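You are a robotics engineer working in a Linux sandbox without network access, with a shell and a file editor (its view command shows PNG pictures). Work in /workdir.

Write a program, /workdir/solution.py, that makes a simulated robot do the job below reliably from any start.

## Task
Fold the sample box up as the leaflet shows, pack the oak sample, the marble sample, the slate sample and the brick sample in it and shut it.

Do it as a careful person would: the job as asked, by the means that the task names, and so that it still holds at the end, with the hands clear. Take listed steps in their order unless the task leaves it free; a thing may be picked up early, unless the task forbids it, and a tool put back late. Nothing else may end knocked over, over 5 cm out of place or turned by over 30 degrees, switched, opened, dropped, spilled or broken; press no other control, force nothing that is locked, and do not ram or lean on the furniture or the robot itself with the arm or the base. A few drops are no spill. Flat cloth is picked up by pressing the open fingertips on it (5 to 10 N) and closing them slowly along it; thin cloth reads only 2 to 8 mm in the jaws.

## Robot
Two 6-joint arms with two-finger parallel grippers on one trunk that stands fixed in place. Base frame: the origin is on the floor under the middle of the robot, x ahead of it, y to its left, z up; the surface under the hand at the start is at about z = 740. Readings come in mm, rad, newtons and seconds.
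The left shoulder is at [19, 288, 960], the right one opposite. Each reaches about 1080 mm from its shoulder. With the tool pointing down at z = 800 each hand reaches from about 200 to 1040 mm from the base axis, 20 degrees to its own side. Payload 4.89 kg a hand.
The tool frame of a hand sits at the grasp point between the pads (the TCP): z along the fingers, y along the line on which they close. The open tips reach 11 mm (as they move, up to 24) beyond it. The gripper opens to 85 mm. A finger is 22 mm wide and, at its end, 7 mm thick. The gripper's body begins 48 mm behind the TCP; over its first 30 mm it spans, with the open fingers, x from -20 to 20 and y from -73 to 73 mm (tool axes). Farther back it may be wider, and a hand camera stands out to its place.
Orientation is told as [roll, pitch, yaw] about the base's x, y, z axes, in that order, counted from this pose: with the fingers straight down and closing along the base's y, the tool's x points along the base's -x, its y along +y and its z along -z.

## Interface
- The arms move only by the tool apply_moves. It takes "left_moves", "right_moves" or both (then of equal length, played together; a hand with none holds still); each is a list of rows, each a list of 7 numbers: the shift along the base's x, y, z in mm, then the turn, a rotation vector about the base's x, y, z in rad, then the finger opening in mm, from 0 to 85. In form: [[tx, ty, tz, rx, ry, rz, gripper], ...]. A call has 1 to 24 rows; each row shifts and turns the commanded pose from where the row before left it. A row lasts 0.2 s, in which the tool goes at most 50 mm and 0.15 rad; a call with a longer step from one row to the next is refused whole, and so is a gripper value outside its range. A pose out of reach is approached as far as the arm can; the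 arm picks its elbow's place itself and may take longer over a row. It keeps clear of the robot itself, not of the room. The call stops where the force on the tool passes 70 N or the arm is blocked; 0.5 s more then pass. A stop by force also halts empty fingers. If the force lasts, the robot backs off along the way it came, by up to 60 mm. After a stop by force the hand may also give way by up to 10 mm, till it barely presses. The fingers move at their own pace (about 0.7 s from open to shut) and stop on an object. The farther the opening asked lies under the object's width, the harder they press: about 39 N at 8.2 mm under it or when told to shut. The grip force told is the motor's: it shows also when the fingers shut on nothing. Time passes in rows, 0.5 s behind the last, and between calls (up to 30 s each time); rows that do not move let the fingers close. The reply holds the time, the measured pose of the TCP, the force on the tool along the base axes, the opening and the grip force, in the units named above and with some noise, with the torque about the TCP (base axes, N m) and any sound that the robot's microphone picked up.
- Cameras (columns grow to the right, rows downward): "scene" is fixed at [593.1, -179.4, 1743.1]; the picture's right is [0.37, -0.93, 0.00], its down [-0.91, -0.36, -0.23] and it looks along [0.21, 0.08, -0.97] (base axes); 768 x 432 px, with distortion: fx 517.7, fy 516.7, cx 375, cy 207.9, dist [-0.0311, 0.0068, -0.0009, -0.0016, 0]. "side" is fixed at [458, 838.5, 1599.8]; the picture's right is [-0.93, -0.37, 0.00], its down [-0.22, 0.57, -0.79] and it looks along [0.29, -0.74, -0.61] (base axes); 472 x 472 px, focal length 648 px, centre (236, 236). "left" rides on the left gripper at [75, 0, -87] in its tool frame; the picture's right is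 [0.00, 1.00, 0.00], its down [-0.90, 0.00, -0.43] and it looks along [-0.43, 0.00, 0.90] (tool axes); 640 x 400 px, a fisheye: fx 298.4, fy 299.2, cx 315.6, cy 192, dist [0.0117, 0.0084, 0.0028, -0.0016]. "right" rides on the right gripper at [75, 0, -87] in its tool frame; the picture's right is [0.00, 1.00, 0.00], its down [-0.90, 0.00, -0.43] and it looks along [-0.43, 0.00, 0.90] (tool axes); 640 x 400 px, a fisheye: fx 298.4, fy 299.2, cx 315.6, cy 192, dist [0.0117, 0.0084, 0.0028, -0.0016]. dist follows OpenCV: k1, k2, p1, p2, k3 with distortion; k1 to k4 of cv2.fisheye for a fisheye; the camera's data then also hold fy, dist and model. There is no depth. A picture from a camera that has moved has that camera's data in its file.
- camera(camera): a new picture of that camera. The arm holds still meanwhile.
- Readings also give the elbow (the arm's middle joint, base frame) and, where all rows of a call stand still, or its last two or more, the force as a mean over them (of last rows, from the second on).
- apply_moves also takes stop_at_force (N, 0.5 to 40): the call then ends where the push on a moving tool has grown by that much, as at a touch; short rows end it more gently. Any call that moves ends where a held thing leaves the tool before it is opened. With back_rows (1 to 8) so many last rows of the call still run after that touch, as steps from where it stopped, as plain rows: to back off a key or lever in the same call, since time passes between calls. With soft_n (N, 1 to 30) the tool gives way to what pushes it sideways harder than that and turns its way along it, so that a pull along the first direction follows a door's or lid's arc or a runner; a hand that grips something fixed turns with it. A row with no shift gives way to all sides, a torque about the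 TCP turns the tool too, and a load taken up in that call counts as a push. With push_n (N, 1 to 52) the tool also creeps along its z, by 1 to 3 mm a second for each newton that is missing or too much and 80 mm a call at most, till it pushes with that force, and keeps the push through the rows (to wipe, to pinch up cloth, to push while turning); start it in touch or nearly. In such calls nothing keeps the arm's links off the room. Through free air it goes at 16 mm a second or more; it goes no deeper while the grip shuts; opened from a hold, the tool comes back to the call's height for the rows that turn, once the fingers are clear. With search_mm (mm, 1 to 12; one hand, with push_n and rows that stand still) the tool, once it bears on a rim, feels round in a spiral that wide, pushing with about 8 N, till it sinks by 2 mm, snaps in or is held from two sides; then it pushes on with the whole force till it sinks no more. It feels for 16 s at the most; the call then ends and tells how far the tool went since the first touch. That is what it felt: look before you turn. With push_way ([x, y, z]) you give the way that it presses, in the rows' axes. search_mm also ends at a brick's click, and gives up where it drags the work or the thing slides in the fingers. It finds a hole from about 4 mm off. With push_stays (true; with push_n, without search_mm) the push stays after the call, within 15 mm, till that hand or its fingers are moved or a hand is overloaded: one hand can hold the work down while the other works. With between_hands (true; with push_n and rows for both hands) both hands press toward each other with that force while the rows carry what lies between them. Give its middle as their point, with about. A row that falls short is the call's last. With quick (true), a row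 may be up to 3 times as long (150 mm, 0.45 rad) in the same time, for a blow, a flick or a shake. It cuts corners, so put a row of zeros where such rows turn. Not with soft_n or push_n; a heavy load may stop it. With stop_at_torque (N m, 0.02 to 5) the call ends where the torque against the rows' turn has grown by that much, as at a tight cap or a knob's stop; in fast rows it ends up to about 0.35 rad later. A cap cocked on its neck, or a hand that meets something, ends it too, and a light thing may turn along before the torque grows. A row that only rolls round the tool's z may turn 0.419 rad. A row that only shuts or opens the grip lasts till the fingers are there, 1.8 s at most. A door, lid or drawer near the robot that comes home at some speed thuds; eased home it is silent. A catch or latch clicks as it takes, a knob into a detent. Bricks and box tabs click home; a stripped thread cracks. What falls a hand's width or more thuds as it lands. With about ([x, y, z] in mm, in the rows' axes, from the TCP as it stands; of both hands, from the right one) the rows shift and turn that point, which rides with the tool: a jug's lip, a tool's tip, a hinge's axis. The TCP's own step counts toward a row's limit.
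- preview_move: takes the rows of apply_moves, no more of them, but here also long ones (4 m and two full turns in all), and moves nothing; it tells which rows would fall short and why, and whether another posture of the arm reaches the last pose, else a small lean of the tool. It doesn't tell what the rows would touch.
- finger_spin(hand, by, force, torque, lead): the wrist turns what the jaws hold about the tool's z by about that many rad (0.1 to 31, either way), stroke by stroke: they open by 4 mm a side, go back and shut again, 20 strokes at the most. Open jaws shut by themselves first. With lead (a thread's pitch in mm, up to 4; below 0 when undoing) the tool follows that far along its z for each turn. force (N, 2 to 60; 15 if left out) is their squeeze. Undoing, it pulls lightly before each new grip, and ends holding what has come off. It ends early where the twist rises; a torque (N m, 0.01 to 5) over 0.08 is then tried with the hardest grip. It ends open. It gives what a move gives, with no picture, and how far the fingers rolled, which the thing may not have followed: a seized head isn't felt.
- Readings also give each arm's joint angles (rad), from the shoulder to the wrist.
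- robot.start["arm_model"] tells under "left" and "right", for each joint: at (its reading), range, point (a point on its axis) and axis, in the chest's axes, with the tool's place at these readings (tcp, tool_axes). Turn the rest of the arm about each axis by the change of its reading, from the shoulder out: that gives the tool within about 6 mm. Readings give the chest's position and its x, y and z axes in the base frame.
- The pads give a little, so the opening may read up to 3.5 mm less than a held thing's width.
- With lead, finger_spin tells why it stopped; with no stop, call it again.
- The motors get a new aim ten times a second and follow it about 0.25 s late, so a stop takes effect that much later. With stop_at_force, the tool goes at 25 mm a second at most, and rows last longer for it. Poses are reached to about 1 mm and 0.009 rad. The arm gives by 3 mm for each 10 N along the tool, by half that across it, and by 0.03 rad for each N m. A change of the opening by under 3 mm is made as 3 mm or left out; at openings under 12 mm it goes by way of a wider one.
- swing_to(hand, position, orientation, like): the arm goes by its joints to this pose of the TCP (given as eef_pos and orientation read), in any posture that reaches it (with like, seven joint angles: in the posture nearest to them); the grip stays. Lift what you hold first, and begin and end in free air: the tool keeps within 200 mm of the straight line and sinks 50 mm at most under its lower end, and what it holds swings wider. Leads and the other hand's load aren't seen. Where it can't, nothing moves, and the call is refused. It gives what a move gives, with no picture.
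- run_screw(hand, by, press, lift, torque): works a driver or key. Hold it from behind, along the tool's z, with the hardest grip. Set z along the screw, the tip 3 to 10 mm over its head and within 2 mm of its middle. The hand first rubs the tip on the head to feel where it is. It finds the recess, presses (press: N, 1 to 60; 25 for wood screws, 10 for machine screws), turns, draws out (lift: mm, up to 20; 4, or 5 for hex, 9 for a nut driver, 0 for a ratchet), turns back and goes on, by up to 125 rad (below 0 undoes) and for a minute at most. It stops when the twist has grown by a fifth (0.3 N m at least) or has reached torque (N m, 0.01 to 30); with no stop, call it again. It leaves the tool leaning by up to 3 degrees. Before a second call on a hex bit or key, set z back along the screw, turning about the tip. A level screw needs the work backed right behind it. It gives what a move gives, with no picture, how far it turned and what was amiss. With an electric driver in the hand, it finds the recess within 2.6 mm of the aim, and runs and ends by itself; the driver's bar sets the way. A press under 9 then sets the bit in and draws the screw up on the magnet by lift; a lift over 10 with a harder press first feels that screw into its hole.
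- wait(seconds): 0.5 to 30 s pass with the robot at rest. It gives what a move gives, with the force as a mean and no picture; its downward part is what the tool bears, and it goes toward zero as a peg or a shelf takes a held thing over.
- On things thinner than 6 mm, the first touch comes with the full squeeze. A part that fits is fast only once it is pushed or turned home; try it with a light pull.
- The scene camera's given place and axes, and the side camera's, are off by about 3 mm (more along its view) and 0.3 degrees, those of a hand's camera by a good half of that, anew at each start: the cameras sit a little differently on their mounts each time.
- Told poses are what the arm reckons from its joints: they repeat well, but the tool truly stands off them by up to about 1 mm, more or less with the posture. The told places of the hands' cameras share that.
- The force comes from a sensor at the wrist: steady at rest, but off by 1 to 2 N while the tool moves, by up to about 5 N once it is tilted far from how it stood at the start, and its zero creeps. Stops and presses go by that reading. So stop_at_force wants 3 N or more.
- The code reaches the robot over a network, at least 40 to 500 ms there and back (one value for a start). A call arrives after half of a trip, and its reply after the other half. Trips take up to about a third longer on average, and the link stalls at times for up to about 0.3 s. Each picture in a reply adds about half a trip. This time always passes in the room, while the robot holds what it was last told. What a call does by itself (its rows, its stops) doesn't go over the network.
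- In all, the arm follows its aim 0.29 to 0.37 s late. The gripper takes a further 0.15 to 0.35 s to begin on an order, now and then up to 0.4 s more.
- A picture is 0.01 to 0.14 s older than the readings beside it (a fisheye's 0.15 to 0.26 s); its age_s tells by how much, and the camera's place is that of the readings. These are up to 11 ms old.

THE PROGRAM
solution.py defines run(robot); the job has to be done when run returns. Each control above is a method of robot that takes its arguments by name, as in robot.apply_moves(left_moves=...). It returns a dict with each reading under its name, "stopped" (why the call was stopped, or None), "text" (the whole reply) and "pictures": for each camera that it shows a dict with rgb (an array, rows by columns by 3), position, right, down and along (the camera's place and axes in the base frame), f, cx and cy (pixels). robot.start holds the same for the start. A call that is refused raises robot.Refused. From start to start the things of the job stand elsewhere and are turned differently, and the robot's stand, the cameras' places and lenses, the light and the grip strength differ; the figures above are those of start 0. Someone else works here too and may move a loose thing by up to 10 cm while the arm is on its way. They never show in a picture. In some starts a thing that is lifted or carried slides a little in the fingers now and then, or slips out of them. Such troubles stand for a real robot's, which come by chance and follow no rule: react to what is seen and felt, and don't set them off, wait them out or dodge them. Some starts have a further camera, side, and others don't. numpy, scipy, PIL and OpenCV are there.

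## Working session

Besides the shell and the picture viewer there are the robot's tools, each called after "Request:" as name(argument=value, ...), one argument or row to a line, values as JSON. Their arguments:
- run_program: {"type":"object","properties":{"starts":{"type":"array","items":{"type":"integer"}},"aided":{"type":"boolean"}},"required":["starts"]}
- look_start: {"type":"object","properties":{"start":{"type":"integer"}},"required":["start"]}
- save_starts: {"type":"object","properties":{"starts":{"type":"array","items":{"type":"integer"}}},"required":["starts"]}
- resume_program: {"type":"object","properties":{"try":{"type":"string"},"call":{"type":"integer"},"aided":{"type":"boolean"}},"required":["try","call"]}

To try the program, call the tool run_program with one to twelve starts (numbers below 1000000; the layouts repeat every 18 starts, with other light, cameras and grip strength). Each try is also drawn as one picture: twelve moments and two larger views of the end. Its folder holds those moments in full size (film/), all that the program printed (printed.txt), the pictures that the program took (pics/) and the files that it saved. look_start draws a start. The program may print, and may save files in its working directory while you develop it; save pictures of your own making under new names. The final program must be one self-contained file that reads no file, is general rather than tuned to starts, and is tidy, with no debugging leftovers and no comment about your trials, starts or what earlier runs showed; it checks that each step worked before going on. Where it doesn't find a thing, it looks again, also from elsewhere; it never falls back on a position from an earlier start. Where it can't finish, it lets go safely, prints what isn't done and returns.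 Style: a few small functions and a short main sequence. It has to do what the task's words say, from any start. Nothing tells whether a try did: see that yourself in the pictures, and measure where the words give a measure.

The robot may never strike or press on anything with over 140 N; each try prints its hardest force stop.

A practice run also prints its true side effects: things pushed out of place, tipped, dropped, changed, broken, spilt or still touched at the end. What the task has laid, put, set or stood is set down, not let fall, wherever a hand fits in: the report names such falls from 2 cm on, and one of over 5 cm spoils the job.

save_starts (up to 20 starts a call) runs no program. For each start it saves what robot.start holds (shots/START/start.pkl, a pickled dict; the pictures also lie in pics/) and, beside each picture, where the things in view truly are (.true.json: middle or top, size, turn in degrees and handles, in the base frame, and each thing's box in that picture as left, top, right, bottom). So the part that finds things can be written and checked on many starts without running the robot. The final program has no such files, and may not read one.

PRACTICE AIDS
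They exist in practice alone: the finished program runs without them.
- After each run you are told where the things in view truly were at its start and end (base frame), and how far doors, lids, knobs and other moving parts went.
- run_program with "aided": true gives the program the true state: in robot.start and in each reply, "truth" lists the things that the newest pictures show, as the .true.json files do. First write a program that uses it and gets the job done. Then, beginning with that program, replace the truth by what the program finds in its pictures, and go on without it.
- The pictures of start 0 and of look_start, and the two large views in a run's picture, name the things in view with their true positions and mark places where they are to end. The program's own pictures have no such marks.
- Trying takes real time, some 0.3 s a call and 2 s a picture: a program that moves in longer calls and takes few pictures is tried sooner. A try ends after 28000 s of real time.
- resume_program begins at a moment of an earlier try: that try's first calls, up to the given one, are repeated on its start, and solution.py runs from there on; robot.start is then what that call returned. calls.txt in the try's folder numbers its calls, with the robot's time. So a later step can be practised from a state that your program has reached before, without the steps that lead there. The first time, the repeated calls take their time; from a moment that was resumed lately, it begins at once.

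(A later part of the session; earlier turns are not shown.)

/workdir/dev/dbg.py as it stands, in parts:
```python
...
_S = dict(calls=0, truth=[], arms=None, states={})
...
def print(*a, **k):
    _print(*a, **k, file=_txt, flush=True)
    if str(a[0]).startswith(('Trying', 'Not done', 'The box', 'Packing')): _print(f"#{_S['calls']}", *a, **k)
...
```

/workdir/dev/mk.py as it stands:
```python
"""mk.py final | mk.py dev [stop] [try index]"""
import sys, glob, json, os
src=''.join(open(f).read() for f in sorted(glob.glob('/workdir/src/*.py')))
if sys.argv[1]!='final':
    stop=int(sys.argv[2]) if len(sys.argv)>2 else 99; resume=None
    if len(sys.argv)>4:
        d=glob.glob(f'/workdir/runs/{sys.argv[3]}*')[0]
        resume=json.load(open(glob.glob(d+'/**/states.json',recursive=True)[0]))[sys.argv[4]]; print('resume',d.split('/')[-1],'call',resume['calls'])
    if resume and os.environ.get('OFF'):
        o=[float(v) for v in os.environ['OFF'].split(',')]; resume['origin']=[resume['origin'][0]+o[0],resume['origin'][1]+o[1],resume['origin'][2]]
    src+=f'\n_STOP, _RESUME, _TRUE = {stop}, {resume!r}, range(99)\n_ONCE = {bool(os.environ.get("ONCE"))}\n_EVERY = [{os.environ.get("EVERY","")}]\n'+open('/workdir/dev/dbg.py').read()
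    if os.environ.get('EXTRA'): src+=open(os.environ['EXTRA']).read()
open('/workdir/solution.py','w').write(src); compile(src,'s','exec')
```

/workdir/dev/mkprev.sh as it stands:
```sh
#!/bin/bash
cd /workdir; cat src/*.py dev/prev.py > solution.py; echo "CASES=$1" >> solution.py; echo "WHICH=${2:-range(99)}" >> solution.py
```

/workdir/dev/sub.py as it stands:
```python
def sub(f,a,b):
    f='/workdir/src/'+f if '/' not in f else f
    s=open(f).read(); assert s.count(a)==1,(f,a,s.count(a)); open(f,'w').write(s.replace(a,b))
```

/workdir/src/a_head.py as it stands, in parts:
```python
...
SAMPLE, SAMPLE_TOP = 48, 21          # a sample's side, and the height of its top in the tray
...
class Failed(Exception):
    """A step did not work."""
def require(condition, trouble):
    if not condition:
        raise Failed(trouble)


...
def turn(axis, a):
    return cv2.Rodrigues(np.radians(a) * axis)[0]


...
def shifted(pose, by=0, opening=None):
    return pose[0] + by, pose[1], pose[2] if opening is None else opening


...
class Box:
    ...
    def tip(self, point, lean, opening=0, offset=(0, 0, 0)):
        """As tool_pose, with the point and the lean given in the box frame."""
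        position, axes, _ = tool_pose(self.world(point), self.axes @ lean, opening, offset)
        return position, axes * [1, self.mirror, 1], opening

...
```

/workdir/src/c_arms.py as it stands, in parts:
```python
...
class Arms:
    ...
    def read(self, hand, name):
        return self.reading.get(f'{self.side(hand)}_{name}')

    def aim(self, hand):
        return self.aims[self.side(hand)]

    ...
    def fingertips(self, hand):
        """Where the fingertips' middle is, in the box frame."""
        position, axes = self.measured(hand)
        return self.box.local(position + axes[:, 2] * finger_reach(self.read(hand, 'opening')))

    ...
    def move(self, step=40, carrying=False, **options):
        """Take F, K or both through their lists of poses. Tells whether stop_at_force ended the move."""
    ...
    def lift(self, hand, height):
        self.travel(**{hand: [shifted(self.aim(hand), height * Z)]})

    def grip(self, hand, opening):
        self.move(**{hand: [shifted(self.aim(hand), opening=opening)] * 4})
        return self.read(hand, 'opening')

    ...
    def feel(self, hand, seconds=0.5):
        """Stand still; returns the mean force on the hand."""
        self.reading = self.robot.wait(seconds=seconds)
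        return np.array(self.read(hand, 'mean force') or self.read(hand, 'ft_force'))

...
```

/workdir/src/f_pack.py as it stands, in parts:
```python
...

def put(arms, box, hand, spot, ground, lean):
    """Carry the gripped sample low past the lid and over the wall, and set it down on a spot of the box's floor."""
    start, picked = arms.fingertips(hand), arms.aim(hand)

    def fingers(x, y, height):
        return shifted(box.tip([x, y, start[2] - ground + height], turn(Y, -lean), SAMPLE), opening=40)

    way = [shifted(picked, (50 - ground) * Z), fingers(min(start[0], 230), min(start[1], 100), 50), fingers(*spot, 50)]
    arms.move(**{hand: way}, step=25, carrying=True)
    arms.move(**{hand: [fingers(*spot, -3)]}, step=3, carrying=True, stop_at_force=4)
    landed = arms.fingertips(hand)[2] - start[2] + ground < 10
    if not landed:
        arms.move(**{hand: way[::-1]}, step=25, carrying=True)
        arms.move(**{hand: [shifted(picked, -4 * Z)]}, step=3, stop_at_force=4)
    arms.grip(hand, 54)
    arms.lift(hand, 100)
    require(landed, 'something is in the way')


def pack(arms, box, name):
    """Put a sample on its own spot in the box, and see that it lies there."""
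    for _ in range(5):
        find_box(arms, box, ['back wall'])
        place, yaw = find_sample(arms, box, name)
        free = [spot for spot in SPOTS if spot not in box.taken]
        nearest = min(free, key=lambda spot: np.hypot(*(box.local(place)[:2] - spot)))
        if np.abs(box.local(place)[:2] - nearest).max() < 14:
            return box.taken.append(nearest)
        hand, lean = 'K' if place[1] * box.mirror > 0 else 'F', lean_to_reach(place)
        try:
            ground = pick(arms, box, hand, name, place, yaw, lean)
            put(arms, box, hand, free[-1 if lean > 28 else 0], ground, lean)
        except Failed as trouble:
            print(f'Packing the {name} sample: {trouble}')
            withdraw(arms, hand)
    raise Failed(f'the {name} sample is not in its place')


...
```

```bash
cd /workdir; python3 - <<'E'
import sys; sys.path.insert(0,'dev')
from sub import sub
s=open('src/f_pack.py').read()
a=s.index("def put("); b=s.index("def pack(")
s=s[:a]+'''def put(arms, box, hand, spot, ground, lean):
    """Carry the gripped sample low past the lid and over the wall, and set it down on a spot of the box's floor.

    The heights are those of its underside, and allow for its having slid down between the pads."""
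    start, picked = arms.fingertips(hand), arms.aim(hand)

    def fingers(x, y, height):
        return shifted(box.tip([x, y, start[2] - ground + height], turn(Y, -lean), SAMPLE), opening=40)

    way = [shifted(picked, (50 - ground) * Z)]
    if start[0] > 230:
        way.append(fingers(230, min(start[1], 100), 50))
    if start[0] > 55:
        way += [fingers(min(start[0], 130), spot[1], 62), fingers(55, spot[1], 62)]
    way.append(fingers(*spot, 48))
    arms.move(**{hand: way}, step=25, carrying=True)
    arms.move(**{hand: [fingers(*spot, -3)]}, step=3, carrying=True, stop_at_force=4)
    landed = arms.fingertips(hand)[2] - start[2] + ground < 17.5
    if not landed:
        arms.move(**{hand: way[::-1]}, step=25, carrying=True)
        arms.move(**{hand: [shifted(picked, -4 * Z)]}, step=3, stop_at_force=4)
    arms.grip(hand, 54)
    arms.lift(hand, 100)
    require(landed, 'something is in the way')


'''+s[b:]
open('src/f_pack.py','w').write(s)
open('dev/drop.py','w').write('''
_DROPS = eval("""%s""")
_put, _pick = put, pick
def pick(arms, box, hand, name, *a):
    _S['name'] = name; return _pick(arms, box, hand, name, *a)
def put(arms, box, hand, spot, ground, lean):
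    if not _DROPS.get(_S['name']): return _put(arms, box, hand, spot, ground, lean)
    x, y, h = _DROPS[_S['name']].pop(0); start, picked = arms.fingertips(hand), arms.aim(hand)
    f = lambda x, y, height: shifted(box.tip([x, y, start[2] - ground + height], turn(Y, -lean), SAMPLE), opening=40)
    arms.move(**{hand: [shifted(picked, (62 - ground) * Z), f(min(start[0], 230), min(start[1], 100), 62), f(x, y, 62), f(x, y, h)]}, step=25, carrying=True)
    arms.grip(hand, 56); arms.feel(hand, 1)
    raise Failed('dropped on purpose')
''')
open('dev/drop.sh','w').write('''#!/bin/bash
# drop.sh "{...}" stop try index
cd /workdir; python3 -c "import sys; open('/tmp/drop.py','w').write(open('dev/drop.py').read() % sys.argv[1])" "$1"; shift; EXTRA=/tmp/drop.py python3 dev/mk.py dev "$@"
''')
E
chmod +x dev/drop.sh; dev/drop.sh "{'oak':[(170,20,52)],'marble':[(96,35,56)],'slate':[(78,-31,56)]}" 20 058_start345680 16
```

```text
resume 058_start345680 call 202
```

Request:
resume_program(
  try="058_start345680",
  call=202,
  aided=true,
)

```text
start 345680: the program ran to its end; ended at 783 s after 127 calls; force stops 0; side effects: slate sample was let fall 2 cm into its place; picture: runs/059_start345680/film.png
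truly, at the start (base frame, mm): sample box middle [757.0, -14.0, 741.0], turned 20.0 degrees; oak sample middle [948.0, 86.0, 753.0], turned -85.0 degrees; sample box inside top [757.0, -12.0, 743.0], turned 20.0 degrees; marble sample middle [950.0, 7.0, 753.0], turned -92.0 degrees; slate sample middle [953.0, -72.0, 753.0], turned -90.0 degrees; brick sample middle [955.0, -151.0, 753.0], turned -83.0 degrees; sample box left lid wing middle [591.0, 159.0, 741.0], turned to 0.0 degrees (shut 90.0, open 0.0); sample box left back ear middle [620.0, 53.0, 741.0], turned to 0.0 degrees (shut 90.0, open 0.0); sample box left front ear middle [696.0, -156.0, 741.0], turned to 0.0 degrees (shut 90.0, open 0.0); sample box lid middle [683.0, 190.0, 741.0], turned to -0.0 degrees (shut 90.0, open 0.0); sample box lid flap middle [648.0, 285.0, 741.0], turned to 0.0 degrees (shut 90.0, open 0.0); sample box inner wall middle [811.0, -161.0, 741.0], turned to 0.0 degrees (shut 90.0, open 0.0); sample box back wall middle [719.0, 90.0, 741.0], turned to -0.0 degrees (shut 90.0, open 0.0); sample box wall top middle [803.0, -140.0, 741.0], turned to 0.0 degrees (shut 90.0, open 0.0); sample box front wall middle [795.0, -119.0, 741.0], turned to -0.0 degrees (shut 90.0, open 0.0); sample box left side middle [657.0, -50.0, 741.0], turned to 0.0 degrees (shut 90.0, open 0.0)
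truly, at the end (base frame, mm): sample box middle [641.0, -74.0, 741.0], turned 0.0 degrees; oak sample middle [672.0, -106.0, 751.0], turned -91.0 degrees; sample box inside top [641.0, -73.0, 743.0], turned 0.0 degrees; marble sample middle [674.0, -40.0, 751.0], turned -89.0 degrees; slate sample middle [716.0, -105.0, 767.0], turned -90.0 degrees; brick sample middle [955.0, -151.0, 753.0], turned -83.0 degrees; sample box lid flap middle [638.0, 233.0, 781.0], turned to 64.6 degrees (shut 90.0, open 0.0); sample box left lid wing middle [551.0, 142.0, 771.0], turned to 66.0 degrees (shut 90.0, open 0.0); sample box left front ear middle [579.0, -163.0, 761.0], turned to 89.5 degrees (shut 90.0, open 0.0); sample box wall top middle [641.0, -163.0, 781.0], turned to 90.6 degrees (shut 90.0, open 0.0); sample box front wall middle [641.0, -166.0, 761.0], turned to 89.2 degrees (shut 90.0, open 0.0); sample box inner wall middle [641.0, -159.0, 761.0], turned to 88.4 degrees (shut 90.0, open 0.0)
truly, parts that move: sample box left lid wing turns from 90 (shut) to 0 (open) degrees: 0 at the start, -0.3 to 114.2 on the way, 66 at the end; sample box left back ear turns from 90 (shut) to 0 (open) degrees: 0 at the start, -48.6 to 154.1 on the way, 88.4 at the end; sample box left front ear turns from 90 (shut) to 0 (open) degrees: 0 at the start, -48.6 to 153.5 on the way, 89.5 at the end; sample box lid turns from 90 (shut) to 0 (open) degrees: -0 at the start, -2.8 to 9.6 on the way, -2.8 at the end; sample box lid flap turns from 90 (shut) to 0 (open) degrees: 0 at the start, 0 to 112 on the way, 64.6 at the end; sample box inner wall turns from 90 (shut) to 0 (open) degrees: 0 at the start, 0 to 118.6 on the way, 88.4 at the end; sample box back wall turns from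 90 (shut) to 0 (open) degrees: -0 at the start, -0 to 39.6 on the way, 9.1 at the end; sample box wall top turns from 90 (shut) to 0 (open) degrees: 0 at the start, 0 to 97 on the way, 90.6 at the end
#218 Packing the oak sample: dropped on purpose
#257 Packing the marble sample: dropped on purpose
#296 Packing the slate sample: dropped on purpose
#308 Trying to pack the slate sample: the slate sample is not to be seen
#318 Trying to pack the slate sample: the slate sample is not to be seen
#328 Trying to pack the slate sample: the slate sample is not to be seen
#329 Not done: pack the slate sample; pack the brick sample; raise the lid; tuck the wings in; tuck the flap in; push the box onto the table
```

```bash
cd /workdir; grep -v "fit q" runs/059*/log.txt | cut -c1-130
```

```text
[16] pack the oak sample #202 t515
   fit#205 q0.98 [638.2 -75.9   0.4]  err [-1.8 -1.7  0.4] bw12
   oak#207 0.60 [946.   87.8] 9 err [-2.   1.8] 4.0
   oak#209 0.56 [944.7  86.3] 5 err [-3.3  0.3] 0.0
   oak#211 0.55 [944.3  85.8] 5 err [-3.7 -0.2] 0.0
Packing the oak sample: dropped on purpose
   fit#222 q0.98 [638.2 -76.    0.4]  err [-1.8 -1.8  0.4] bw12
   oak#224 0.64 [805.  -54.9] -3 err [-6.  -1.9] -1.0
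   oak#226 0.67 [804.6 -53.3] -3 err [-6.4 -0.3] -1.0
   oak#228 0.60 [805.2 -53.8] -3 err [-5.8 -0.8] -1.0
   fit#239 q0.98 [638.3 -75.8   0.4]  err [-1.7 -1.6  0.4] bw11
   oak#241 0.59 [ 670.  -107.9] -3 err [-5.  -1.9] -4.0
     true [640.  -74.2   0. ] fw89 in88 Lfe90 Lwg66 flap65 top91
[17] pack the marble sample #242 t594
   fit#244 q0.98 [638.3 -76.    0.4]  err [-1.7 -1.7  0.4] bw12
   marble#246 0.82 [948.6   8. ] 3 err [-1.4  1. ] 5.0
   marble#248 0.74 [948.2   7.5] -1 err [-1.8  0.5] 1.0
   marble#250 0.72 [947.8   8.1] -1 err [-2.2  1.1] 1.0
Packing the marble sample: dropped on purpose
   fit#261 q0.98 [638.4 -76.1   0.5]  err [-1.6 -1.8  0.5] bw12
   marble#263 0.70 [785.4 -30.6] 3 err [-1.6 -2.6] 1.0
   marble#265 0.65 [782.9 -28.1] 1 err [-4.1 -0.1] -1.0
   marble#267 0.64 [782.5 -28.5] 1 err [-4.5 -0.5] -1.0
   fit#278 q0.98 [638.2 -76.    0.4]  err [-1.8 -1.7  0.4] bw12
   marble#280 0.95 [671.9 -42.6] 3 err [-1.1 -2.6] 2.0
     true [640.  -74.2   0. ] fw89 in88 Lfe90 Lwg66 flap65 top91
[18] pack the slate sample #281 t672
   fit#283 q0.98 [638.2 -76.2   0.4]  err [-1.8 -1.9  0.4] bw12
   slate#285 0.43 [951.3 -71.6] -3 err [-1.7  0.4] -3.0
   slate#287 0.50 [949.8 -72. ] -1 err [-3.2  0. ] -1.0
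   slate#289 0.50 [950.4 -72.4] -1 err [-2.6 -0.4] -1.0
Packing the slate sample: dropped on purpose
   fit#300 q0.92 [638.3 -76.    0.5]  err [-2.7 -1.7  0.5] bw11
   slate#302 0.11 [ 733.2 -105.2] -3 err [17.2 -0.2] -3.0
   slate#305 0.16 [ 730.1 -108. ] -3 err [14.1 -3. ] -3.0
   slate#308 0.13 [ 731.1 -121. ] -9 err [ 15.1 -16. ] -9.0
Trying to pack the slate sample: the slate sample is not to be seen
   fit#310 q0.92 [638.1 -76.    0.5]  err [-2.9 -1.8  0.5] bw12
   slate#312 0.11 [ 733.2 -105.2] -3 err [17.2 -0.2] -3.0
   slate#315 0.14 [ 730.1 -108. ] -3 err [14.1 -3. ] -3.0
   slate#318 0.13 [ 731.1 -121. ] -9 err [ 15.1 -16. ] -9.0
Trying to pack the slate sample: the slate sample is not to be seen
   fit#320 q0.92 [638.3 -76.    0.5]  err [-2.7 -1.8  0.5] bw11
   slate#322 0.11 [ 732.1 -102.5] 3 err [16.1  2.5] 3.0
   slate#325 0.16 [ 730.1 -108. ] -3 err [14.1 -3. ] -3.0
   slate#328 0.13 [ 732.4 -120.2] -3 err [ 16.4 -15.2] -3.0
Trying to pack the slate sample: the slate sample is not to be seen
     true [641.  -74.2   0. ] fw89 in88 Lfe90 Lwg66 flap65 top91
Not done: pack the slate sample; pack the brick sample; raise the lid; tuck the wings in; tuck the flap in; push the box onto the 
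```

```bash
cd /workdir; ls runs/059*/pics/*.png | tail -5; python3 - <<'E'
import glob,cv2,numpy as np
f=sorted(glob.glob('runs/059*/pics/*.png'))
sc=[x for x in f if 'scene' in x]; hs=[x for x in f if 'scene' not in x]
a=cv2.imread(sc[-2]); print(a.shape)
b=cv2.rotate(cv2.imread(hs[-2]),cv2.ROTATE_180)
cv2.imwrite('/tmp/d.png',np.hstack([cv2.resize(a[80:330,250:600],(560,400),interpolation=cv2.INTER_CUBIC),b]))
E
```

```text
runs/059_start345680/pics/364_scene.png
runs/059_start345680/pics/366_scene.png
runs/059_start345680/pics/368_right.png
runs/059_start345680/pics/371_left.png
runs/059_start345680/pics/373_scene.png
(432, 768, 3)
```

View /tmp/d.png

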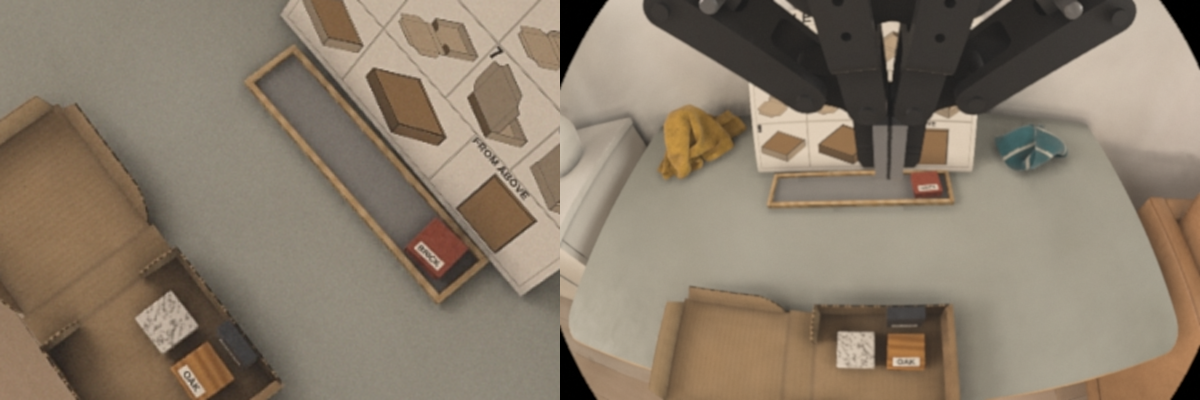

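```bash
cd /workdir; python3 - <<'E'
import glob,re,numpy as np
for r in sorted(glob.glob('runs/049*')+glob.glob('runs/05[348]*')):
    t=open(r+'/moves.txt').read()
    if '[16]' not in t: continue
    t=t[t.index('[16]'):t.index('[20]')]; out=[]
    for h in 'FK':
        rows=[(float(m[1].split()[2]),float(m[2]),float(m[1].split()[0])) for m in re.finditer(r'\|'+h+r' \[([^\]]*)\] F\[[^\]]*\] g([\d.]+)',t)]
        for i in range(3,len(rows)-2):
            if abs(rows[i][1]-48)<2 and rows[i-1][1]>58 and abs(rows[i+2][1]-48)<2: out.append(round(rows[i+2][0]-rows[i][0],1))
    print(r[10:],out)
E
```

```text
tart23 [-1.8, -1.9, -2.1, -2.0]
tart25 [-2.0, -2.7, -2.0, -2.0]
tart31 [-1.6, -1.9, -1.7, -2.1]
tart51 [-1.6, -1.7, -2.1, -1.8]
tart52 [-2.1, -1.9, -1.9, -2.4]
tart53 [-1.8, -2.0, -1.6, -1.9]
tart54 [-2.1, -1.8, -1.9, -1.8]
tart55 [-1.8, -2.1, -1.9, -1.6]
tart57 [-2.1, -2.2, -2.0, -2.4]
tart1010 [-1.9, -2.0, -1.7, -2.0]
tart1019 [-1.7, -1.8, -1.4, -1.8]
tart2002 [-2.1, -1.9, -2.0, -1.8]
tart3016 [4.6, -1.7, -2.0, -1.8]
tart40013 [-1.7, 1.0, 2.7, -1.5]
tart50007 [-2.1, -2.3, -2.2, -2.5]
tart123456 [-1.9, -2.2, -1.6, -1.7]
tart234567 [-2.2, -2.1, 8.5, 1.2, -2.0]
tart345680 [-1.8, -2.3, -2.1, -1.9]
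tart456791 [-2.6, -2.4, -2.0, -1.8]
tart567895 [-1.7, -1.9, -1.6, -2.0]
tart678915 [-1.9, -2.0, -1.9, -2.1]
tart789026 [-1.6, -2.2, -1.9, -1.9]
tart901237 [-1.7, -1.7, -1.8, -1.9]
```

```bash
cd /workdir && ls && wc -l src/*.py && cat src/a_head.py src/b_see.py
```

```text
dev
pics
runs
shots
solution.py
src
start0
v
  170 src/a_head.py
  145 src/b_see.py
  143 src/c_arms.py
  113 src/d_find.py
  247 src/e_fold.py
  232 src/f_pack.py
 1050 total
"""Fold a die-cut mailer box, pack four samples in it and shut it.

Lengths are in mm and angles in degrees. The box frame has its origin on the table under the middle of the
box's floor, x away from the robot and y toward the lid. The hand at the front wall's end is called F, the one
at the lid's end K. If the lid lies to the robot's right, the frame is mirrored and the hands swap parts.

Flat card cannot be lifted off the table, so the blank is folded where it overhangs the table's edge, with one
hand holding its floor down. Creases spring back, so each panel is bent well past the angle that it is to keep.
"""
import re
from contextlib import suppress

import cv2
import numpy as np
from scipy.optimize import minimize
from scipy.spatial.transform import Rotation

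X, Y, Z = np.eye(3)
DOWN = np.diag([-1.0, 1.0, -1.0])    # the tool's axes with the fingers straight down
END = {'F': -1, 'K': 1}              # the end of the box, along y, from which each hand works
SIDE = {'far': 1, 'near': -1}        # the box's sides, along x

HALF = 1.35                          # half the thickness of the card
FLOOR_X, FLOOR_Y = 86.5, 91.5        # hinges of the sides and of the end walls
WALL, WALL_TOP, LID, LID_X = 39.1, 6.7, 172.8, 82.3    # from hinge to hinge
NOTCH = {'F': (84, -146.5), 'K': (82.3, 302)}          # where a fingertip catches the blank's outline
WORK_DEPTH, WORK_Y = 43, -75         # where the floor's middle is to lie: behind the edge, and toward K
GOOD_FIT = 0.7

SAMPLE, SAMPLE_TOP = 48, 21          # a sample's side, and the height of its top in the tray
SPOTS = [(31, -31), (31, 35), (-31, -31), (-31, 35)]
# Colours are log red/green, log blue/green and log green, each less the table's.
SAMPLE_COLOURS = {'oak': (0.30, -0.35, -0.26), 'marble': (0.045, 0.0, 0.11),
                  'slate': (0.02, 0.05, -0.77), 'brick': (0.47, -0.10, -0.66)}
LABEL_COLOUR = (0.045, 0.0, 0.1)
GOOD_MATCH = {'oak': 0.25, 'marble': 0.45, 'slate': 0.17, 'brick': 0.25}


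class Failed(Exception):
    """A step did not work."""


def require(condition, trouble):
    if not condition:
        raise Failed(trouble)


# ---------------------------------------------------------------- geometry

def sin(a):
    return np.sin(np.radians(a))


def cos(a):
    return np.cos(np.radians(a))


def turn(axis, a):
    return cv2.Rodrigues(np.radians(a) * axis)[0]


def finger_reach(opening):
    """How far the fingertips stand beyond the TCP."""
    return np.sqrt(57.5 ** 2 - (opening / 2 - 5.7) ** 2) - 33


def tool_pose(point, lean, opening=0, offset=(0, 0, 0)):
    """The TCP's position, axes and opening that bring the fingertips' middle, plus offset in tool axes, to point."""
    axes = lean @ DOWN
    return point - axes @ (offset + finger_reach(opening) * Z), axes, opening


def shifted(pose, by=0, opening=None):
    return pose[0] + by, pose[1], pose[2] if opening is None else opening


def blank():
    """The panels of the flat blank: name -> parent, way outward from the hinge, outline starting on the hinge."""
    def strip(y0, half0, y1, half1):
        return [(-half0, y0), (half0, y0), (half1, y1), (-half1, y1)]

    panels = {
        'floor': (None, Y, strip(-91.5, 86.5, 91.5, 86.5)),
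        'front wall': ('floor', -Y, strip(-91.5, 86.5, -130.6, 86.5)),
        'wall top': ('front wall', -Y, strip(-130.6, 84, -137.3, 84)),
        'inner wall': ('wall top', -Y, strip(-137.3, 84, -174, 81)),
        'back wall': ('floor', Y, strip(91.5, 86.5, 130.6, 86.5)),
        'lid': ('back wall', Y, strip(130.6, 82.3, 303.4, 82.3)),
        'flap': ('lid', Y, strip(303.4, 78, 334, 66))}
    for where, s in SIDE.items():
        side = f'{where} side'
        for name, parent, way, outline in (
                ('side', 'floor', s * X, [(86.5, -88), (125.5, -88), (125.5, 88), (86.5, 88)]),
                ('front ear', side, -Y, [(88.5, -88), (123.5, -88), (123.5, -120), (112, -137.5), (88.5, -137.5)]),
                ('back ear', side, Y, [(88.5, 88), (123.5, 88), (123.5, 113), (112, 133), (88.5, 133)]),
                ('tab', 'inner wall', -Y, [(30, -174), (64, -174), (64, -177), (30, -177)]),
                ('wing', 'lid', s * X, [(82.3, 135), (100, 146), (111.5, 168), (111.5, 283), (82.3, 293)])):
            panels[f'{where} {name}'] = (parent, way, [(s * x, y) for x, y in outline])
    return panels


PANELS = blank()


class Table:
    """The height of the top, and its near edge: the line through (edge, 0) that is turned by yaw from y."""

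    def __init__(self):
        self.z, self.edge, self.yaw = 740.0, 600.0, 0.0
        self.picture = None    # shows the edge before the blank hides it

    def depth(self, points):
        """How far behind the edge the points lie."""
        return (points[..., 0] - self.edge) * cos(self.yaw) + points[..., 1] * sin(self.yaw)

    def point(self, depth, y, height=0):
        return np.array([self.edge + (depth - y * sin(self.yaw)) / cos(self.yaw), y, self.z + height])


class Box:
    """Where the box lies, how far each panel is folded, and which of the SPOTS are taken."""

    def __init__(self, table):
        self.table, self.origin, self.yaw, self.mirror = table, table.point(0, 0), 0.0, 1
        self.folds, self.taken = dict.fromkeys(PANELS, 0.0), []

    def take(self, other):
        self.origin, self.yaw, self.mirror, self.folds = other.origin, other.yaw, other.mirror, dict(other.folds)

    def moved(self, shift=0, spin=0):
        other = Box(self.table)
        other.take(self)
        other.origin, other.yaw = self.origin + shift, self.yaw + spin
        return other

    @property
    def axes(self):
        return turn(Z, self.yaw) * [1, self.mirror, 1]

    def world(self, points):
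        return self.origin + np.asarray(points) @ self.axes.T

    def local(self, points):
        return (points - self.origin) @ self.axes

    def tip(self, point, lean, opening=0, offset=(0, 0, 0)):
        """As tool_pose, with the point and the lean given in the box frame."""
        position, axes, _ = tool_pose(self.world(point), self.axes @ lean, opening, offset)
        return position, axes * [1, self.mirror, 1], opening

    def solids(self):
        """The corners of each panel in the base frame."""
        frames = {None: (np.eye(3), HALF * Z)}
        for name, (parent, way, outline) in PANELS.items():
            axes, shift = frames[parent]
            folded = axes @ turn(way[1] * X - way[0] * Y, self.folds[name])
            shift = shift + (axes - folded) @ [*outline[0], 0]
            frames[name] = folded, shift
            corners = np.array([(x, y, z) for x, y in outline for z in (-HALF, HALF)])
            yield self.world(corners @ folded.T + shift)


def outer_face(radius, a):
    """A point on the outer face of a panel folded by a: its run outward from the hinge, and its rise over it."""
    return radius * cos(a) + HALF * sin(a), radius * sin(a) - HALF * cos(a)


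def on_lid(wall, lid, x, along, inside=0):
    """A point along the lid from its hinge and off its inner face, with the back wall and the lid so folded."""
    return [x, FLOOR_Y, HALF] + turn(X, wall) @ (WALL * Y + turn(X, lid) @ [0, along, inside])


# ---------------------------------------------------------------- pictures

def project(cam, points):
    """The pixels at which a camera shows points of the base frame."""
    x, y, z = ((points - cam['position']) @ cam[axis] for axis in ('right', 'down', 'along'))
    if cam.get('model') == 'fisheye':
        radius = np.hypot(x, y) + 1e-9
        angle = np.arctan2(radius, z)
        scale = angle * np.polyval([*cam['dist'][::-1], 1], angle ** 2) / radius
        u, v = x * scale, y * scale
    else:
        k1, k2, p1, p2, k3 = cam.get('dist', np.zeros(5))
        x, y = x / z, y / z
        r2 = x * x + y * y
        scale = np.polyval([k3, k2, k1, 1], r2)
        u = x * scale + 2 * p1 * x * y + p2 * (r2 + 2 * x * x)
        v = y * scale + 2 * p2 * x * y + p1 * (r2 + 2 * y * y)
    return np.dstack([cam['cx'] + cam['f'] * u, cam['cy'] + cam.get('fy', cam['f']) * v]).astype(np.float32)


def grid(middle, yaw, half, step):
    """Points of a level plane; the first index runs along its x, the second along its y."""
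    x, y = (np.arange(-h, h + step / 2, step) for h in half)
    along_x, along_y, _ = turn(Z, yaw).T
    return middle + x[:, None, None] * along_x + y[None, :, None] * along_y


def colours_at(cam, points):
    """Log red/green, log blue/green and log green at a grid's points. What is out of view is black."""
    rgb = cv2.remap(cam['rgb'], project(cam, points), None, cv2.INTER_LINEAR)
    red, green, blue = cv2.split(np.log(rgb.astype(np.float32) + 4))
    return np.dstack([red - green, blue - green, green])


def table_colour(cam, table):
    """The colour of the bare table: the bright part of it that is least warm."""
    colours = colours_at(cam, grid(table.point(170, 0), table.yaw, (160, 500), 5)).reshape(-1, 3)
    colours = colours[colours[:, 2] > np.percentile(colours[:, 2], 97) - 0.7]
    warmth = colours[:, 0] - colours[:, 1]
    return np.median(colours[warmth < np.percentile(warmth, 15) + 0.1], axis=0)


def find_edge(cam, table):
    """Set the table's near edge to the line behind which its colour begins. Tells whether there is one."""
    bare, lines = table_colour(cam, table), []
    for yaw in np.arange(-15, 15.1, 0.5):
        points = grid(np.array([table.edge, 0, table.z]), yaw, (180, 450), 2)
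        colours = colours_at(cam, points) - bare
        share = ((np.abs(colours[..., 0] - colours[..., 1]) < 0.14) & (colours[..., 2] > -0.6)).mean(axis=1)
        rise = np.convolve(share, [1, 1, 1, 0, -1, -1, -1], 'valid') / 3
        lines.append((rise.max(), table.edge + (2 * (rise.argmax() + 3) - 180) / cos(yaw), yaw))
    rise, edge, yaw = max(lines)
    if rise > 0.25:
        table.edge, table.yaw = edge, yaw
    return rise > 0.25


def card_map(cam, table, points):
    """+1 where a grid shows card, -1 where it shows table, 0 in the dark and off the table."""
    colours = colours_at(cam, points) - table_colour(cam, table)
    card = np.clip((colours[..., 0] - colours[..., 1] - 0.17) / 0.1, -1, 1)
    return (card * (colours[..., 2] > -0.9) * (table.depth(points) > 8)).astype(np.float32)


def silhouette(cam, box, points):
    """The part of a grid that the box hides from the camera."""
    mask = np.zeros(points.shape[:2], np.uint8)
    steps = np.array([points[0, 1], points[1, 0]]) - points[0, 0]
    to_cells = np.linalg.pinv(steps)
    for corners in box.solids():
        rays = corners - cam['position']
        on_plane = cam['position'] + rays * (points[0, 0, 2] - cam['position'][2]) / np.minimum(rays[:, 2:], -20)
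        cv2.fillConvexPoly(mask, cv2.convexHull(np.int32((on_plane - points[0, 0]) @ to_cells * 16)), 1, shift=4)
    return mask


def fit_box(cam, box, hinges=(), ways=(X, Y)):
    """Fit the box's silhouette to a picture: fold the named hinges, and turn it and shift it along the ways, if any.

    Returns the fitted box and how well its outline parts card from table, 1 at best."""
    points = grid(box.world([0, 80, 0]), box.yaw + 1.5, (230, 400), 0.7)
    card = card_map(cam, box.table, points)

    def changed(by):
        other = box.moved(by[len(hinges):-1] @ ways, 0.3 * by[-1]) if ways else box.moved()
        other.folds.update({name: box.folds[name] + change for name, change in zip(hinges, by)})
        return other

    def cost(by):
        mask = silhouette(cam, changed(by), points)
        return -cv2.mean(card, mask)[0] * cv2.countNonZero(mask)

    by = np.zeros(len(hinges) + len(ways) + bool(ways))
    for size in (8, -2):
        simplex = np.vstack([by, by + size * np.eye(len(by))])
        by = minimize(cost, by, method='Nelder-Mead', options=dict(initial_simplex=simplex, xatol=0.1, fatol=50)).x
    mask = silhouette(cam, changed(by), points)
    rim = cv2.morphologyEx(mask, cv2.MORPH_GRADIENT, np.ones((25, 25))) > 0
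    agreement = (card * (2.0 * mask - 1))[rim]
    return changed(by), agreement.sum() / max(np.abs(agreement).sum(), 3000)


def search_box(cam, box, mirror, hinges=()):
    """Search the table for the box, turned any way. Returns as fit_box does."""
    step, half = 4, 360
    points = grid(box.table.point(200, 0), 0, (200 + half, 400 + half), step)
    card = card_map(cam, box.table, points) * (np.abs(points[..., 1]) < 560)
    matches = []
    for yaw in range(-90, 90, 3):
        trial = box.moved(box.table.point(80, 0) - box.origin, yaw - box.yaw)
        trial.mirror = mirror
        shape = silhouette(cam, trial, grid(trial.origin, 0, (half, half), step))
        _, score, _, (j, i) = cv2.minMaxLoc(cv2.matchTemplate(card, np.float32(shape), cv2.TM_CCORR))
        matches.append((score, trial.moved(points[i + half // step, j + half // step] - trial.origin)))
    return fit_box(cam, max(matches, key=lambda match: match[0])[1], hinges)


def match_sample(cam, table, name, middle, half, step):
    """Find a sample's top, level with middle, by its colour, its label and its four edges: score, place, yaw."""
    bare, scale = table_colour(cam, table), np.float32([2.5, 2.5, 1])
    side, across = round(SAMPLE / 2 / step), max(1, round(2 / step))
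    x, y = np.mgrid[1 - side:side, 1 - side:side] * step
    label = np.float32(np.clip(6.5 - np.abs(x + 11.5) + step / 2, 0, step) / step
                       * np.clip(16.5 - np.abs(y) + step / 2, 0, step) / step)
    label = cv2.GaussianBlur(label, (0, 0), 2 / step)[..., None]
    top = np.float32(label * LABEL_COLOUR + (1 - label) * SAMPLE_COLOURS[name]) * scale
    weight = (1 + 1.5 * label) / np.linalg.norm(1 + 1.5 * label)
    matches = []
    for yaw in range(-45, 45, 2 * step):
        points = grid(middle, yaw, (np.hypot(*half) + SAMPLE / 2,) * 2, step)
        colours = np.float32(colours_at(cam, points) - bare) * scale
        blurred = cv2.GaussianBlur(colours, (0, 0), 2 / step)
        misfit = np.min([cv2.matchTemplate(blurred, np.rot90(top, k).copy(), cv2.TM_SQDIFF,
                                           mask=np.rot90(weight, k).copy()) for k in range(4)], axis=0)
        score = np.pad(np.exp(-misfit / 0.08), side - 1) * (np.abs(points - middle)[..., :2] <= half).all(axis=2)
        for axis, window in ((0, (2 * side - 5, 1)), (1, (1, 2 * side - 5))):
            smooth = cv2.blur(colours, window)
            edge = np.linalg.norm(np.roll(smooth, across, axis) - np.roll(smooth, -across, axis), axis=2)
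            edge = 0.1 + np.tanh(edge / 0.6)
            score *= (np.roll(edge, side, axis) * np.roll(edge, -side, axis)) ** 0.25
        best = np.unravel_index(score.argmax(), score.shape)
        matches.append((score[best], points[best], yaw))
    return max(matches, key=lambda match: match[0])
```

```bash
cd /workdir && cat src/c_arms.py src/d_find.py
```

```text
# ---------------------------------------------------------------- arms

def row(start, goal):
    """The row of apply_moves that leads from one pose to another."""
    spin = Rotation.from_matrix(goal[1] @ start[1].T).as_rotvec()
    return np.concatenate([goal[0] - start[0], spin, [goal[2]]])


class Arms:
    """Leads the hands F and K through poses (position, axes, opening), and feels and looks with them."""

    def __init__(self, robot, box):
        self.robot, self.box, self.reading = robot, box, robot.start
        self.aims = {self.side(hand): (*self.measured(hand), 85) for hand in END}
        self.camera_shifts, self.clicks = {}, 0

    def side(self, hand):
        return 'left' if END[hand] * self.box.mirror > 0 else 'right'

    def read(self, hand, name):
        return self.reading.get(f'{self.side(hand)}_{name}')

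    def aim(self, hand):
        return self.aims[self.side(hand)]

    def measured(self, hand):
        lean = Rotation.from_euler('xyz', self.read(hand, 'orientation')).as_matrix()
        return np.array(self.read(hand, 'eef_pos'), float), lean @ DOWN

    def fingertips(self, hand):
        """Where the fingertips' middle is, in the box frame."""
        position, axes = self.measured(hand)
        return self.box.local(position + axes[:, 2] * finger_reach(self.read(hand, 'opening')))

    def holds_down(self, hand):
        return bool(self.read(hand, 'still pressing with'))

    def paths(self, ways, step):
        """Cut the hands' ways into steps that a row can make, the same number for each hand."""
        paths = {hand: [self.aim(hand)] for hand in ways}
        for goals in zip(*ways.values()):
            legs = [row(path[-1], goal) for path, goal in zip(paths.values(), goals)]
            count = int(max(max(np.linalg.norm(leg[:3]) / step, np.linalg.norm(leg[3:6]) / 0.13) for leg in legs)) + 1
            for path, leg in zip(paths.values(), legs):
                position, axes, _ = path[-1]
                path += [(position + t * leg[:3], Rotation.from_rotvec(t * leg[3:6]).as_matrix() @ axes, leg[6])
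                         for t in np.arange(1, count + 1) / count]
        return paths

    def move(self, step=40, carrying=False, **options):
        """Take F, K or both through their lists of poses. Tells whether stop_at_force ended the move."""
        paths = self.paths({hand: options.pop(hand) for hand in END if hand in options}, step)
        for first in range(0, max(map(len, paths.values())) - 1, 24):
            parts = {hand: path[first:first + 25] for hand, path in paths.items()}
            rows = {f'{self.side(hand)}_moves': [row(*leg).tolist() for leg in zip(part, part[1:])]
                    for hand, part in parts.items()}
            self.reading = self.robot.apply_moves(**rows, **options)
            self.clicks += self.reading['text'].count('click')
            stopped, short = self.reading['stopped'], 'out of reach' in self.reading['text']
            for hand, part in parts.items():
                adrift = stopped or short or 'push_n' in options
                self.aims[self.side(hand)] = (*self.measured(hand), part[-1][2]) if adrift else part[-1]
            require(not short, 'a pose is out of reach')
            if stopped and 'left the tool' in stopped:
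                # Empty fingers that card has pried apart report this too, as they spring back.
                require(not carrying, stopped)
                rest = first + int(re.findall(r'row (\d+)', stopped + ' row 1')[0])
                return self.move(step, **{hand: path[rest:] for hand, path in paths.items()}, **options)
            if stopped:
                require('stop_at_force' in options, stopped)
                return True
        return False

    def travel(self, **options):
        """As move, ending in free air, where the measured pose shows what the commanded one has become."""
        self.move(**options)
        for hand in END.keys() & options.keys():
            found = (*self.measured(hand), self.aim(hand)[2])
            off = row(self.aim(hand), found)
            if np.linalg.norm(off[:3]) > 1.3 or np.linalg.norm(off[3:6]) > 0.012:
                self.aims[self.side(hand)] = found

    def lift(self, hand, height):
        self.travel(**{hand: [shifted(self.aim(hand), height * Z)]})

    def grip(self, hand, opening):
        self.move(**{hand: [shifted(self.aim(hand), opening=opening)] * 4})
        return self.read(hand, 'opening')

    def press(self, hands, force, rows=5, **options):
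        self.move(**{hand: [self.aim(hand)] * rows for hand in hands}, push_n=force, push_way=[0, 0, -1], **options)

    def feel(self, hand, seconds=0.5):
        """Stand still; returns the mean force on the hand."""
        self.reading = self.robot.wait(seconds=seconds)
        return np.array(self.read(hand, 'mean force') or self.read(hand, 'ft_force'))

    def raised(self, pose, height):
        """The pose, raised to at least that height over the table."""
        return shifted(pose, max(0, self.box.table.z + height - pose[0][2]) * Z)

    def park(self):
        """Raise both hands and take them aside, out of the fixed camera's view of the table."""
        for hand in END:
            if self.aim(hand)[0][2] < self.box.table.z + 230:
                with suppress(Failed):
                    self.travel(**{hand: [self.raised(self.aim(hand), 230)]})
        self.travel(**{hand: [tool_pose(np.array([430, 430 * end * self.box.mirror, 1010]), np.eye(3))]
                       for hand, end in END.items()})

    def corrected(self, cam):
        """The picture, with its camera in the place where it has been found to be."""
        return dict(cam, position=cam['told'] + self.camera_shifts.get(cam['name'], np.zeros(3)) @ cam['axes'])

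    def picture(self, camera):
        """A new picture, with a hand's own fingers blacked out if they are shut."""
        cam = dict(self.robot.camera(camera=camera)['pictures'][camera], name=camera)
        cam.update(told=cam['position'], axes=np.array([cam['right'], cam['down'], cam['along']]))
        if camera in self.aims and self.aims[camera][2] == 0:
            cam['rgb'] = cam['rgb'].copy()
            cam['rgb'][int(cam['cy']) + 25:] = 0
        return self.corrected(cam)

    def look_from(self, hand, pose):
        self.travel(**{hand: [pose] * 3})
        return self.picture(self.side(hand))

    def look_down(self, hand, point, yaw=0, lean=8):
        """A picture taken with the hand's camera at a point of the box frame."""
        offset = (75, 0, -87 - finger_reach(0))
        return self.look_from(hand, self.box.tip(point, turn(Z, yaw) @ turn(Y, lean), 0, offset))

    def overviews(self):
        """Pictures of the whole workplace: from the fixed camera, then from high up with each hand."""
        self.park()
        yield self.picture('scene')
        for hand, end in END.items():
            above = self.box.table.point(110, 80 * end * self.box.mirror, 320)
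            cam = self.look_from(hand, tool_pose(above, turn(Y, -10)))
            self.park()
            yield cam


# ---------------------------------------------------------------- finding and placing the blank

def find_blank(arms, box):
    """Find the flat blank. Returns the picture that shows it."""
    for cam in arms.overviews():
        seen, quality = max((search_box(cam, box, mirror) for mirror in (1, -1)), key=lambda fit: fit[1])
        if quality > GOOD_FIT:
            box.take(seen)
            return cam
    raise Failed('the blank is not to be seen')


def find_box(arms, box, hinges=()):
    """Find the box again, wherever it has been moved to."""
    for cam in arms.overviews():
        seen, quality = search_box(cam, box, box.mirror, hinges)
        if quality > GOOD_FIT:
            return box.take(seen)
    raise Failed('the box is not to be seen')


def locate(arms, box, hinges=(), hand='F', height=260):
    """Measure the box's place and the named folds closely, with a hand's camera."""
    y, ways = (-40, (X, Y)) if hand == 'F' else (230, (X,))    # F hides the front wall from K
    for point in ([30, y, height], [40, y - 40 * END[hand], height + 15]):
        seen, quality = fit_box(arms.look_down(hand, point), box, hinges, ways)
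        if quality > GOOD_FIT:
            return box.take(seen)
        if not any(map(arms.holds_down, END)):
            find_box(arms, box, hinges)
    raise Failed('the box does not look as it should')


def feel_table(arms, box):
    """The table's height, from a light press on the blank."""
    arms.travel(F=[box.tip([10, -110, 150], np.eye(3)), box.tip([10, -110, 15], np.eye(3))])
    arms.press('F', 6, rows=12)
    height = box.world(arms.fingertips('F'))[2] - 2 * HALF
    arms.lift('F', 100)
    return height


def drag(arms, box, cam, shift, spin):
    """Slide the blank with a fingertip in a notch at each end, or on the card where the notch is not free."""
    def fingertip(hand, at, gap, z):
        x, y = NOTCH[hand]
        s = 1 if goal.local(box.world([0, y, 0]))[0] > 0 else -1
        notch = grid(box.world([x + 24, y + 12 * END[hand], 0]), box.yaw, (18, 14), 2)
        if s > 0 and card_map(cam, box.table, notch).mean() > -0.8:
            gap = -35
        return at.tip([s * (x + gap), y + END[hand] * gap, z], turn(Y, -8 * s), 0, (11 * s, 0, 0))

    def fingers(*stations):
        return {hand: [fingertip(hand, *station) for station in stations] for hand in END}

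    goal = box.moved(shift, spin)
    way = [(box.moved(t * shift, t * spin), 0, -0.5) for t in np.linspace(0, 1, 7)]
    arms.travel(**fingers((box, 12, 80), (box, 12, 8)))
    arms.move(**fingers((box, 12, -0.5)), step=3)
    arms.move(**fingers(*way), step=12)
    arms.travel(**fingers((goal, 6, 5), (goal, 6, 80)))


def place_blank(arms, box, depth, slack):
    """Bring the blank square to the table's edge, with its near side and part of its floor hanging over."""
    for _ in range(6):
        cam = find_blank(arms, box)
        shift, spin = box.table.point(depth, WORK_Y * box.mirror) - box.origin, box.table.yaw - box.yaw
        if max(abs(box.table.depth(box.origin) - depth) / 3, abs(shift[1]) / 7, abs(spin) / 1.5) < slack:
            return
        share = min(1, 35 / max(abs(spin), 1))
        drag(arms, box, cam, share * shift, share * spin)
    raise Failed('the blank does not stay at the edge')


def survey(arms, box):
    """Find the table's edge and feel its height."""
    box.table.picture = next((cam for cam in arms.overviews() if find_edge(cam, box.table)), None)
    require(box.table.picture, "the table's edge is not to be seen")
    find_blank(arms, box)
    box.table.z = feel_table(arms, box)


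def calibrate(arms, box):
    """Bring the blank within close sight, and learn from it how far each camera is off its told place."""
    def sight(hand, y, yaw):
        cam = arms.look_down(hand, [35, y, 280], yaw)
        seen, quality = fit_box(cam, box, ways=(X, Y, Z))
        require(quality > GOOD_FIT, 'the blank is not where it was')
        return cam['axes'], seen

    arms.camera_shifts = {}
    place_blank(arms, box, WORK_DEPTH + 15, 5)
    scene = arms.picture('scene')
    scene_seen, scene_quality = fit_box(scene, box)
    lid_axes, lid_seen = sight('K', 190, 0)
    arms.park()
    turned_axes, turned_seen = sight('F', 30, 150)
    table_z = feel_table(arms, box)
    axes, seen = sight('F', 30, 0)

    # A camera's error turns with the hand, so two sights from opposite sides tell it from the blank's place.
    level = (turned_axes.T @ axes)[:2, :2]
    error = np.linalg.solve(level - np.eye(2), (seen.origin - turned_seen.origin)[:2])
    origin = np.array([*(seen.origin[:2] + error), table_z])
    shifts = {arms.side('F'): axes @ (origin - seen.origin), arms.side('K'): lid_axes @ (origin - lid_seen.origin)}
    require(max(map(np.linalg.norm, shifts.values())) < 12, 'the blank has been moved')
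    if scene_quality > GOOD_FIT:
        shifts['scene'] = scene['axes'] @ ((origin - scene_seen.origin) * [1, 1, 0])
    box.table.z, arms.camera_shifts = table_z, shifts
    find_edge(arms.corrected(box.table.picture), box.table)
```

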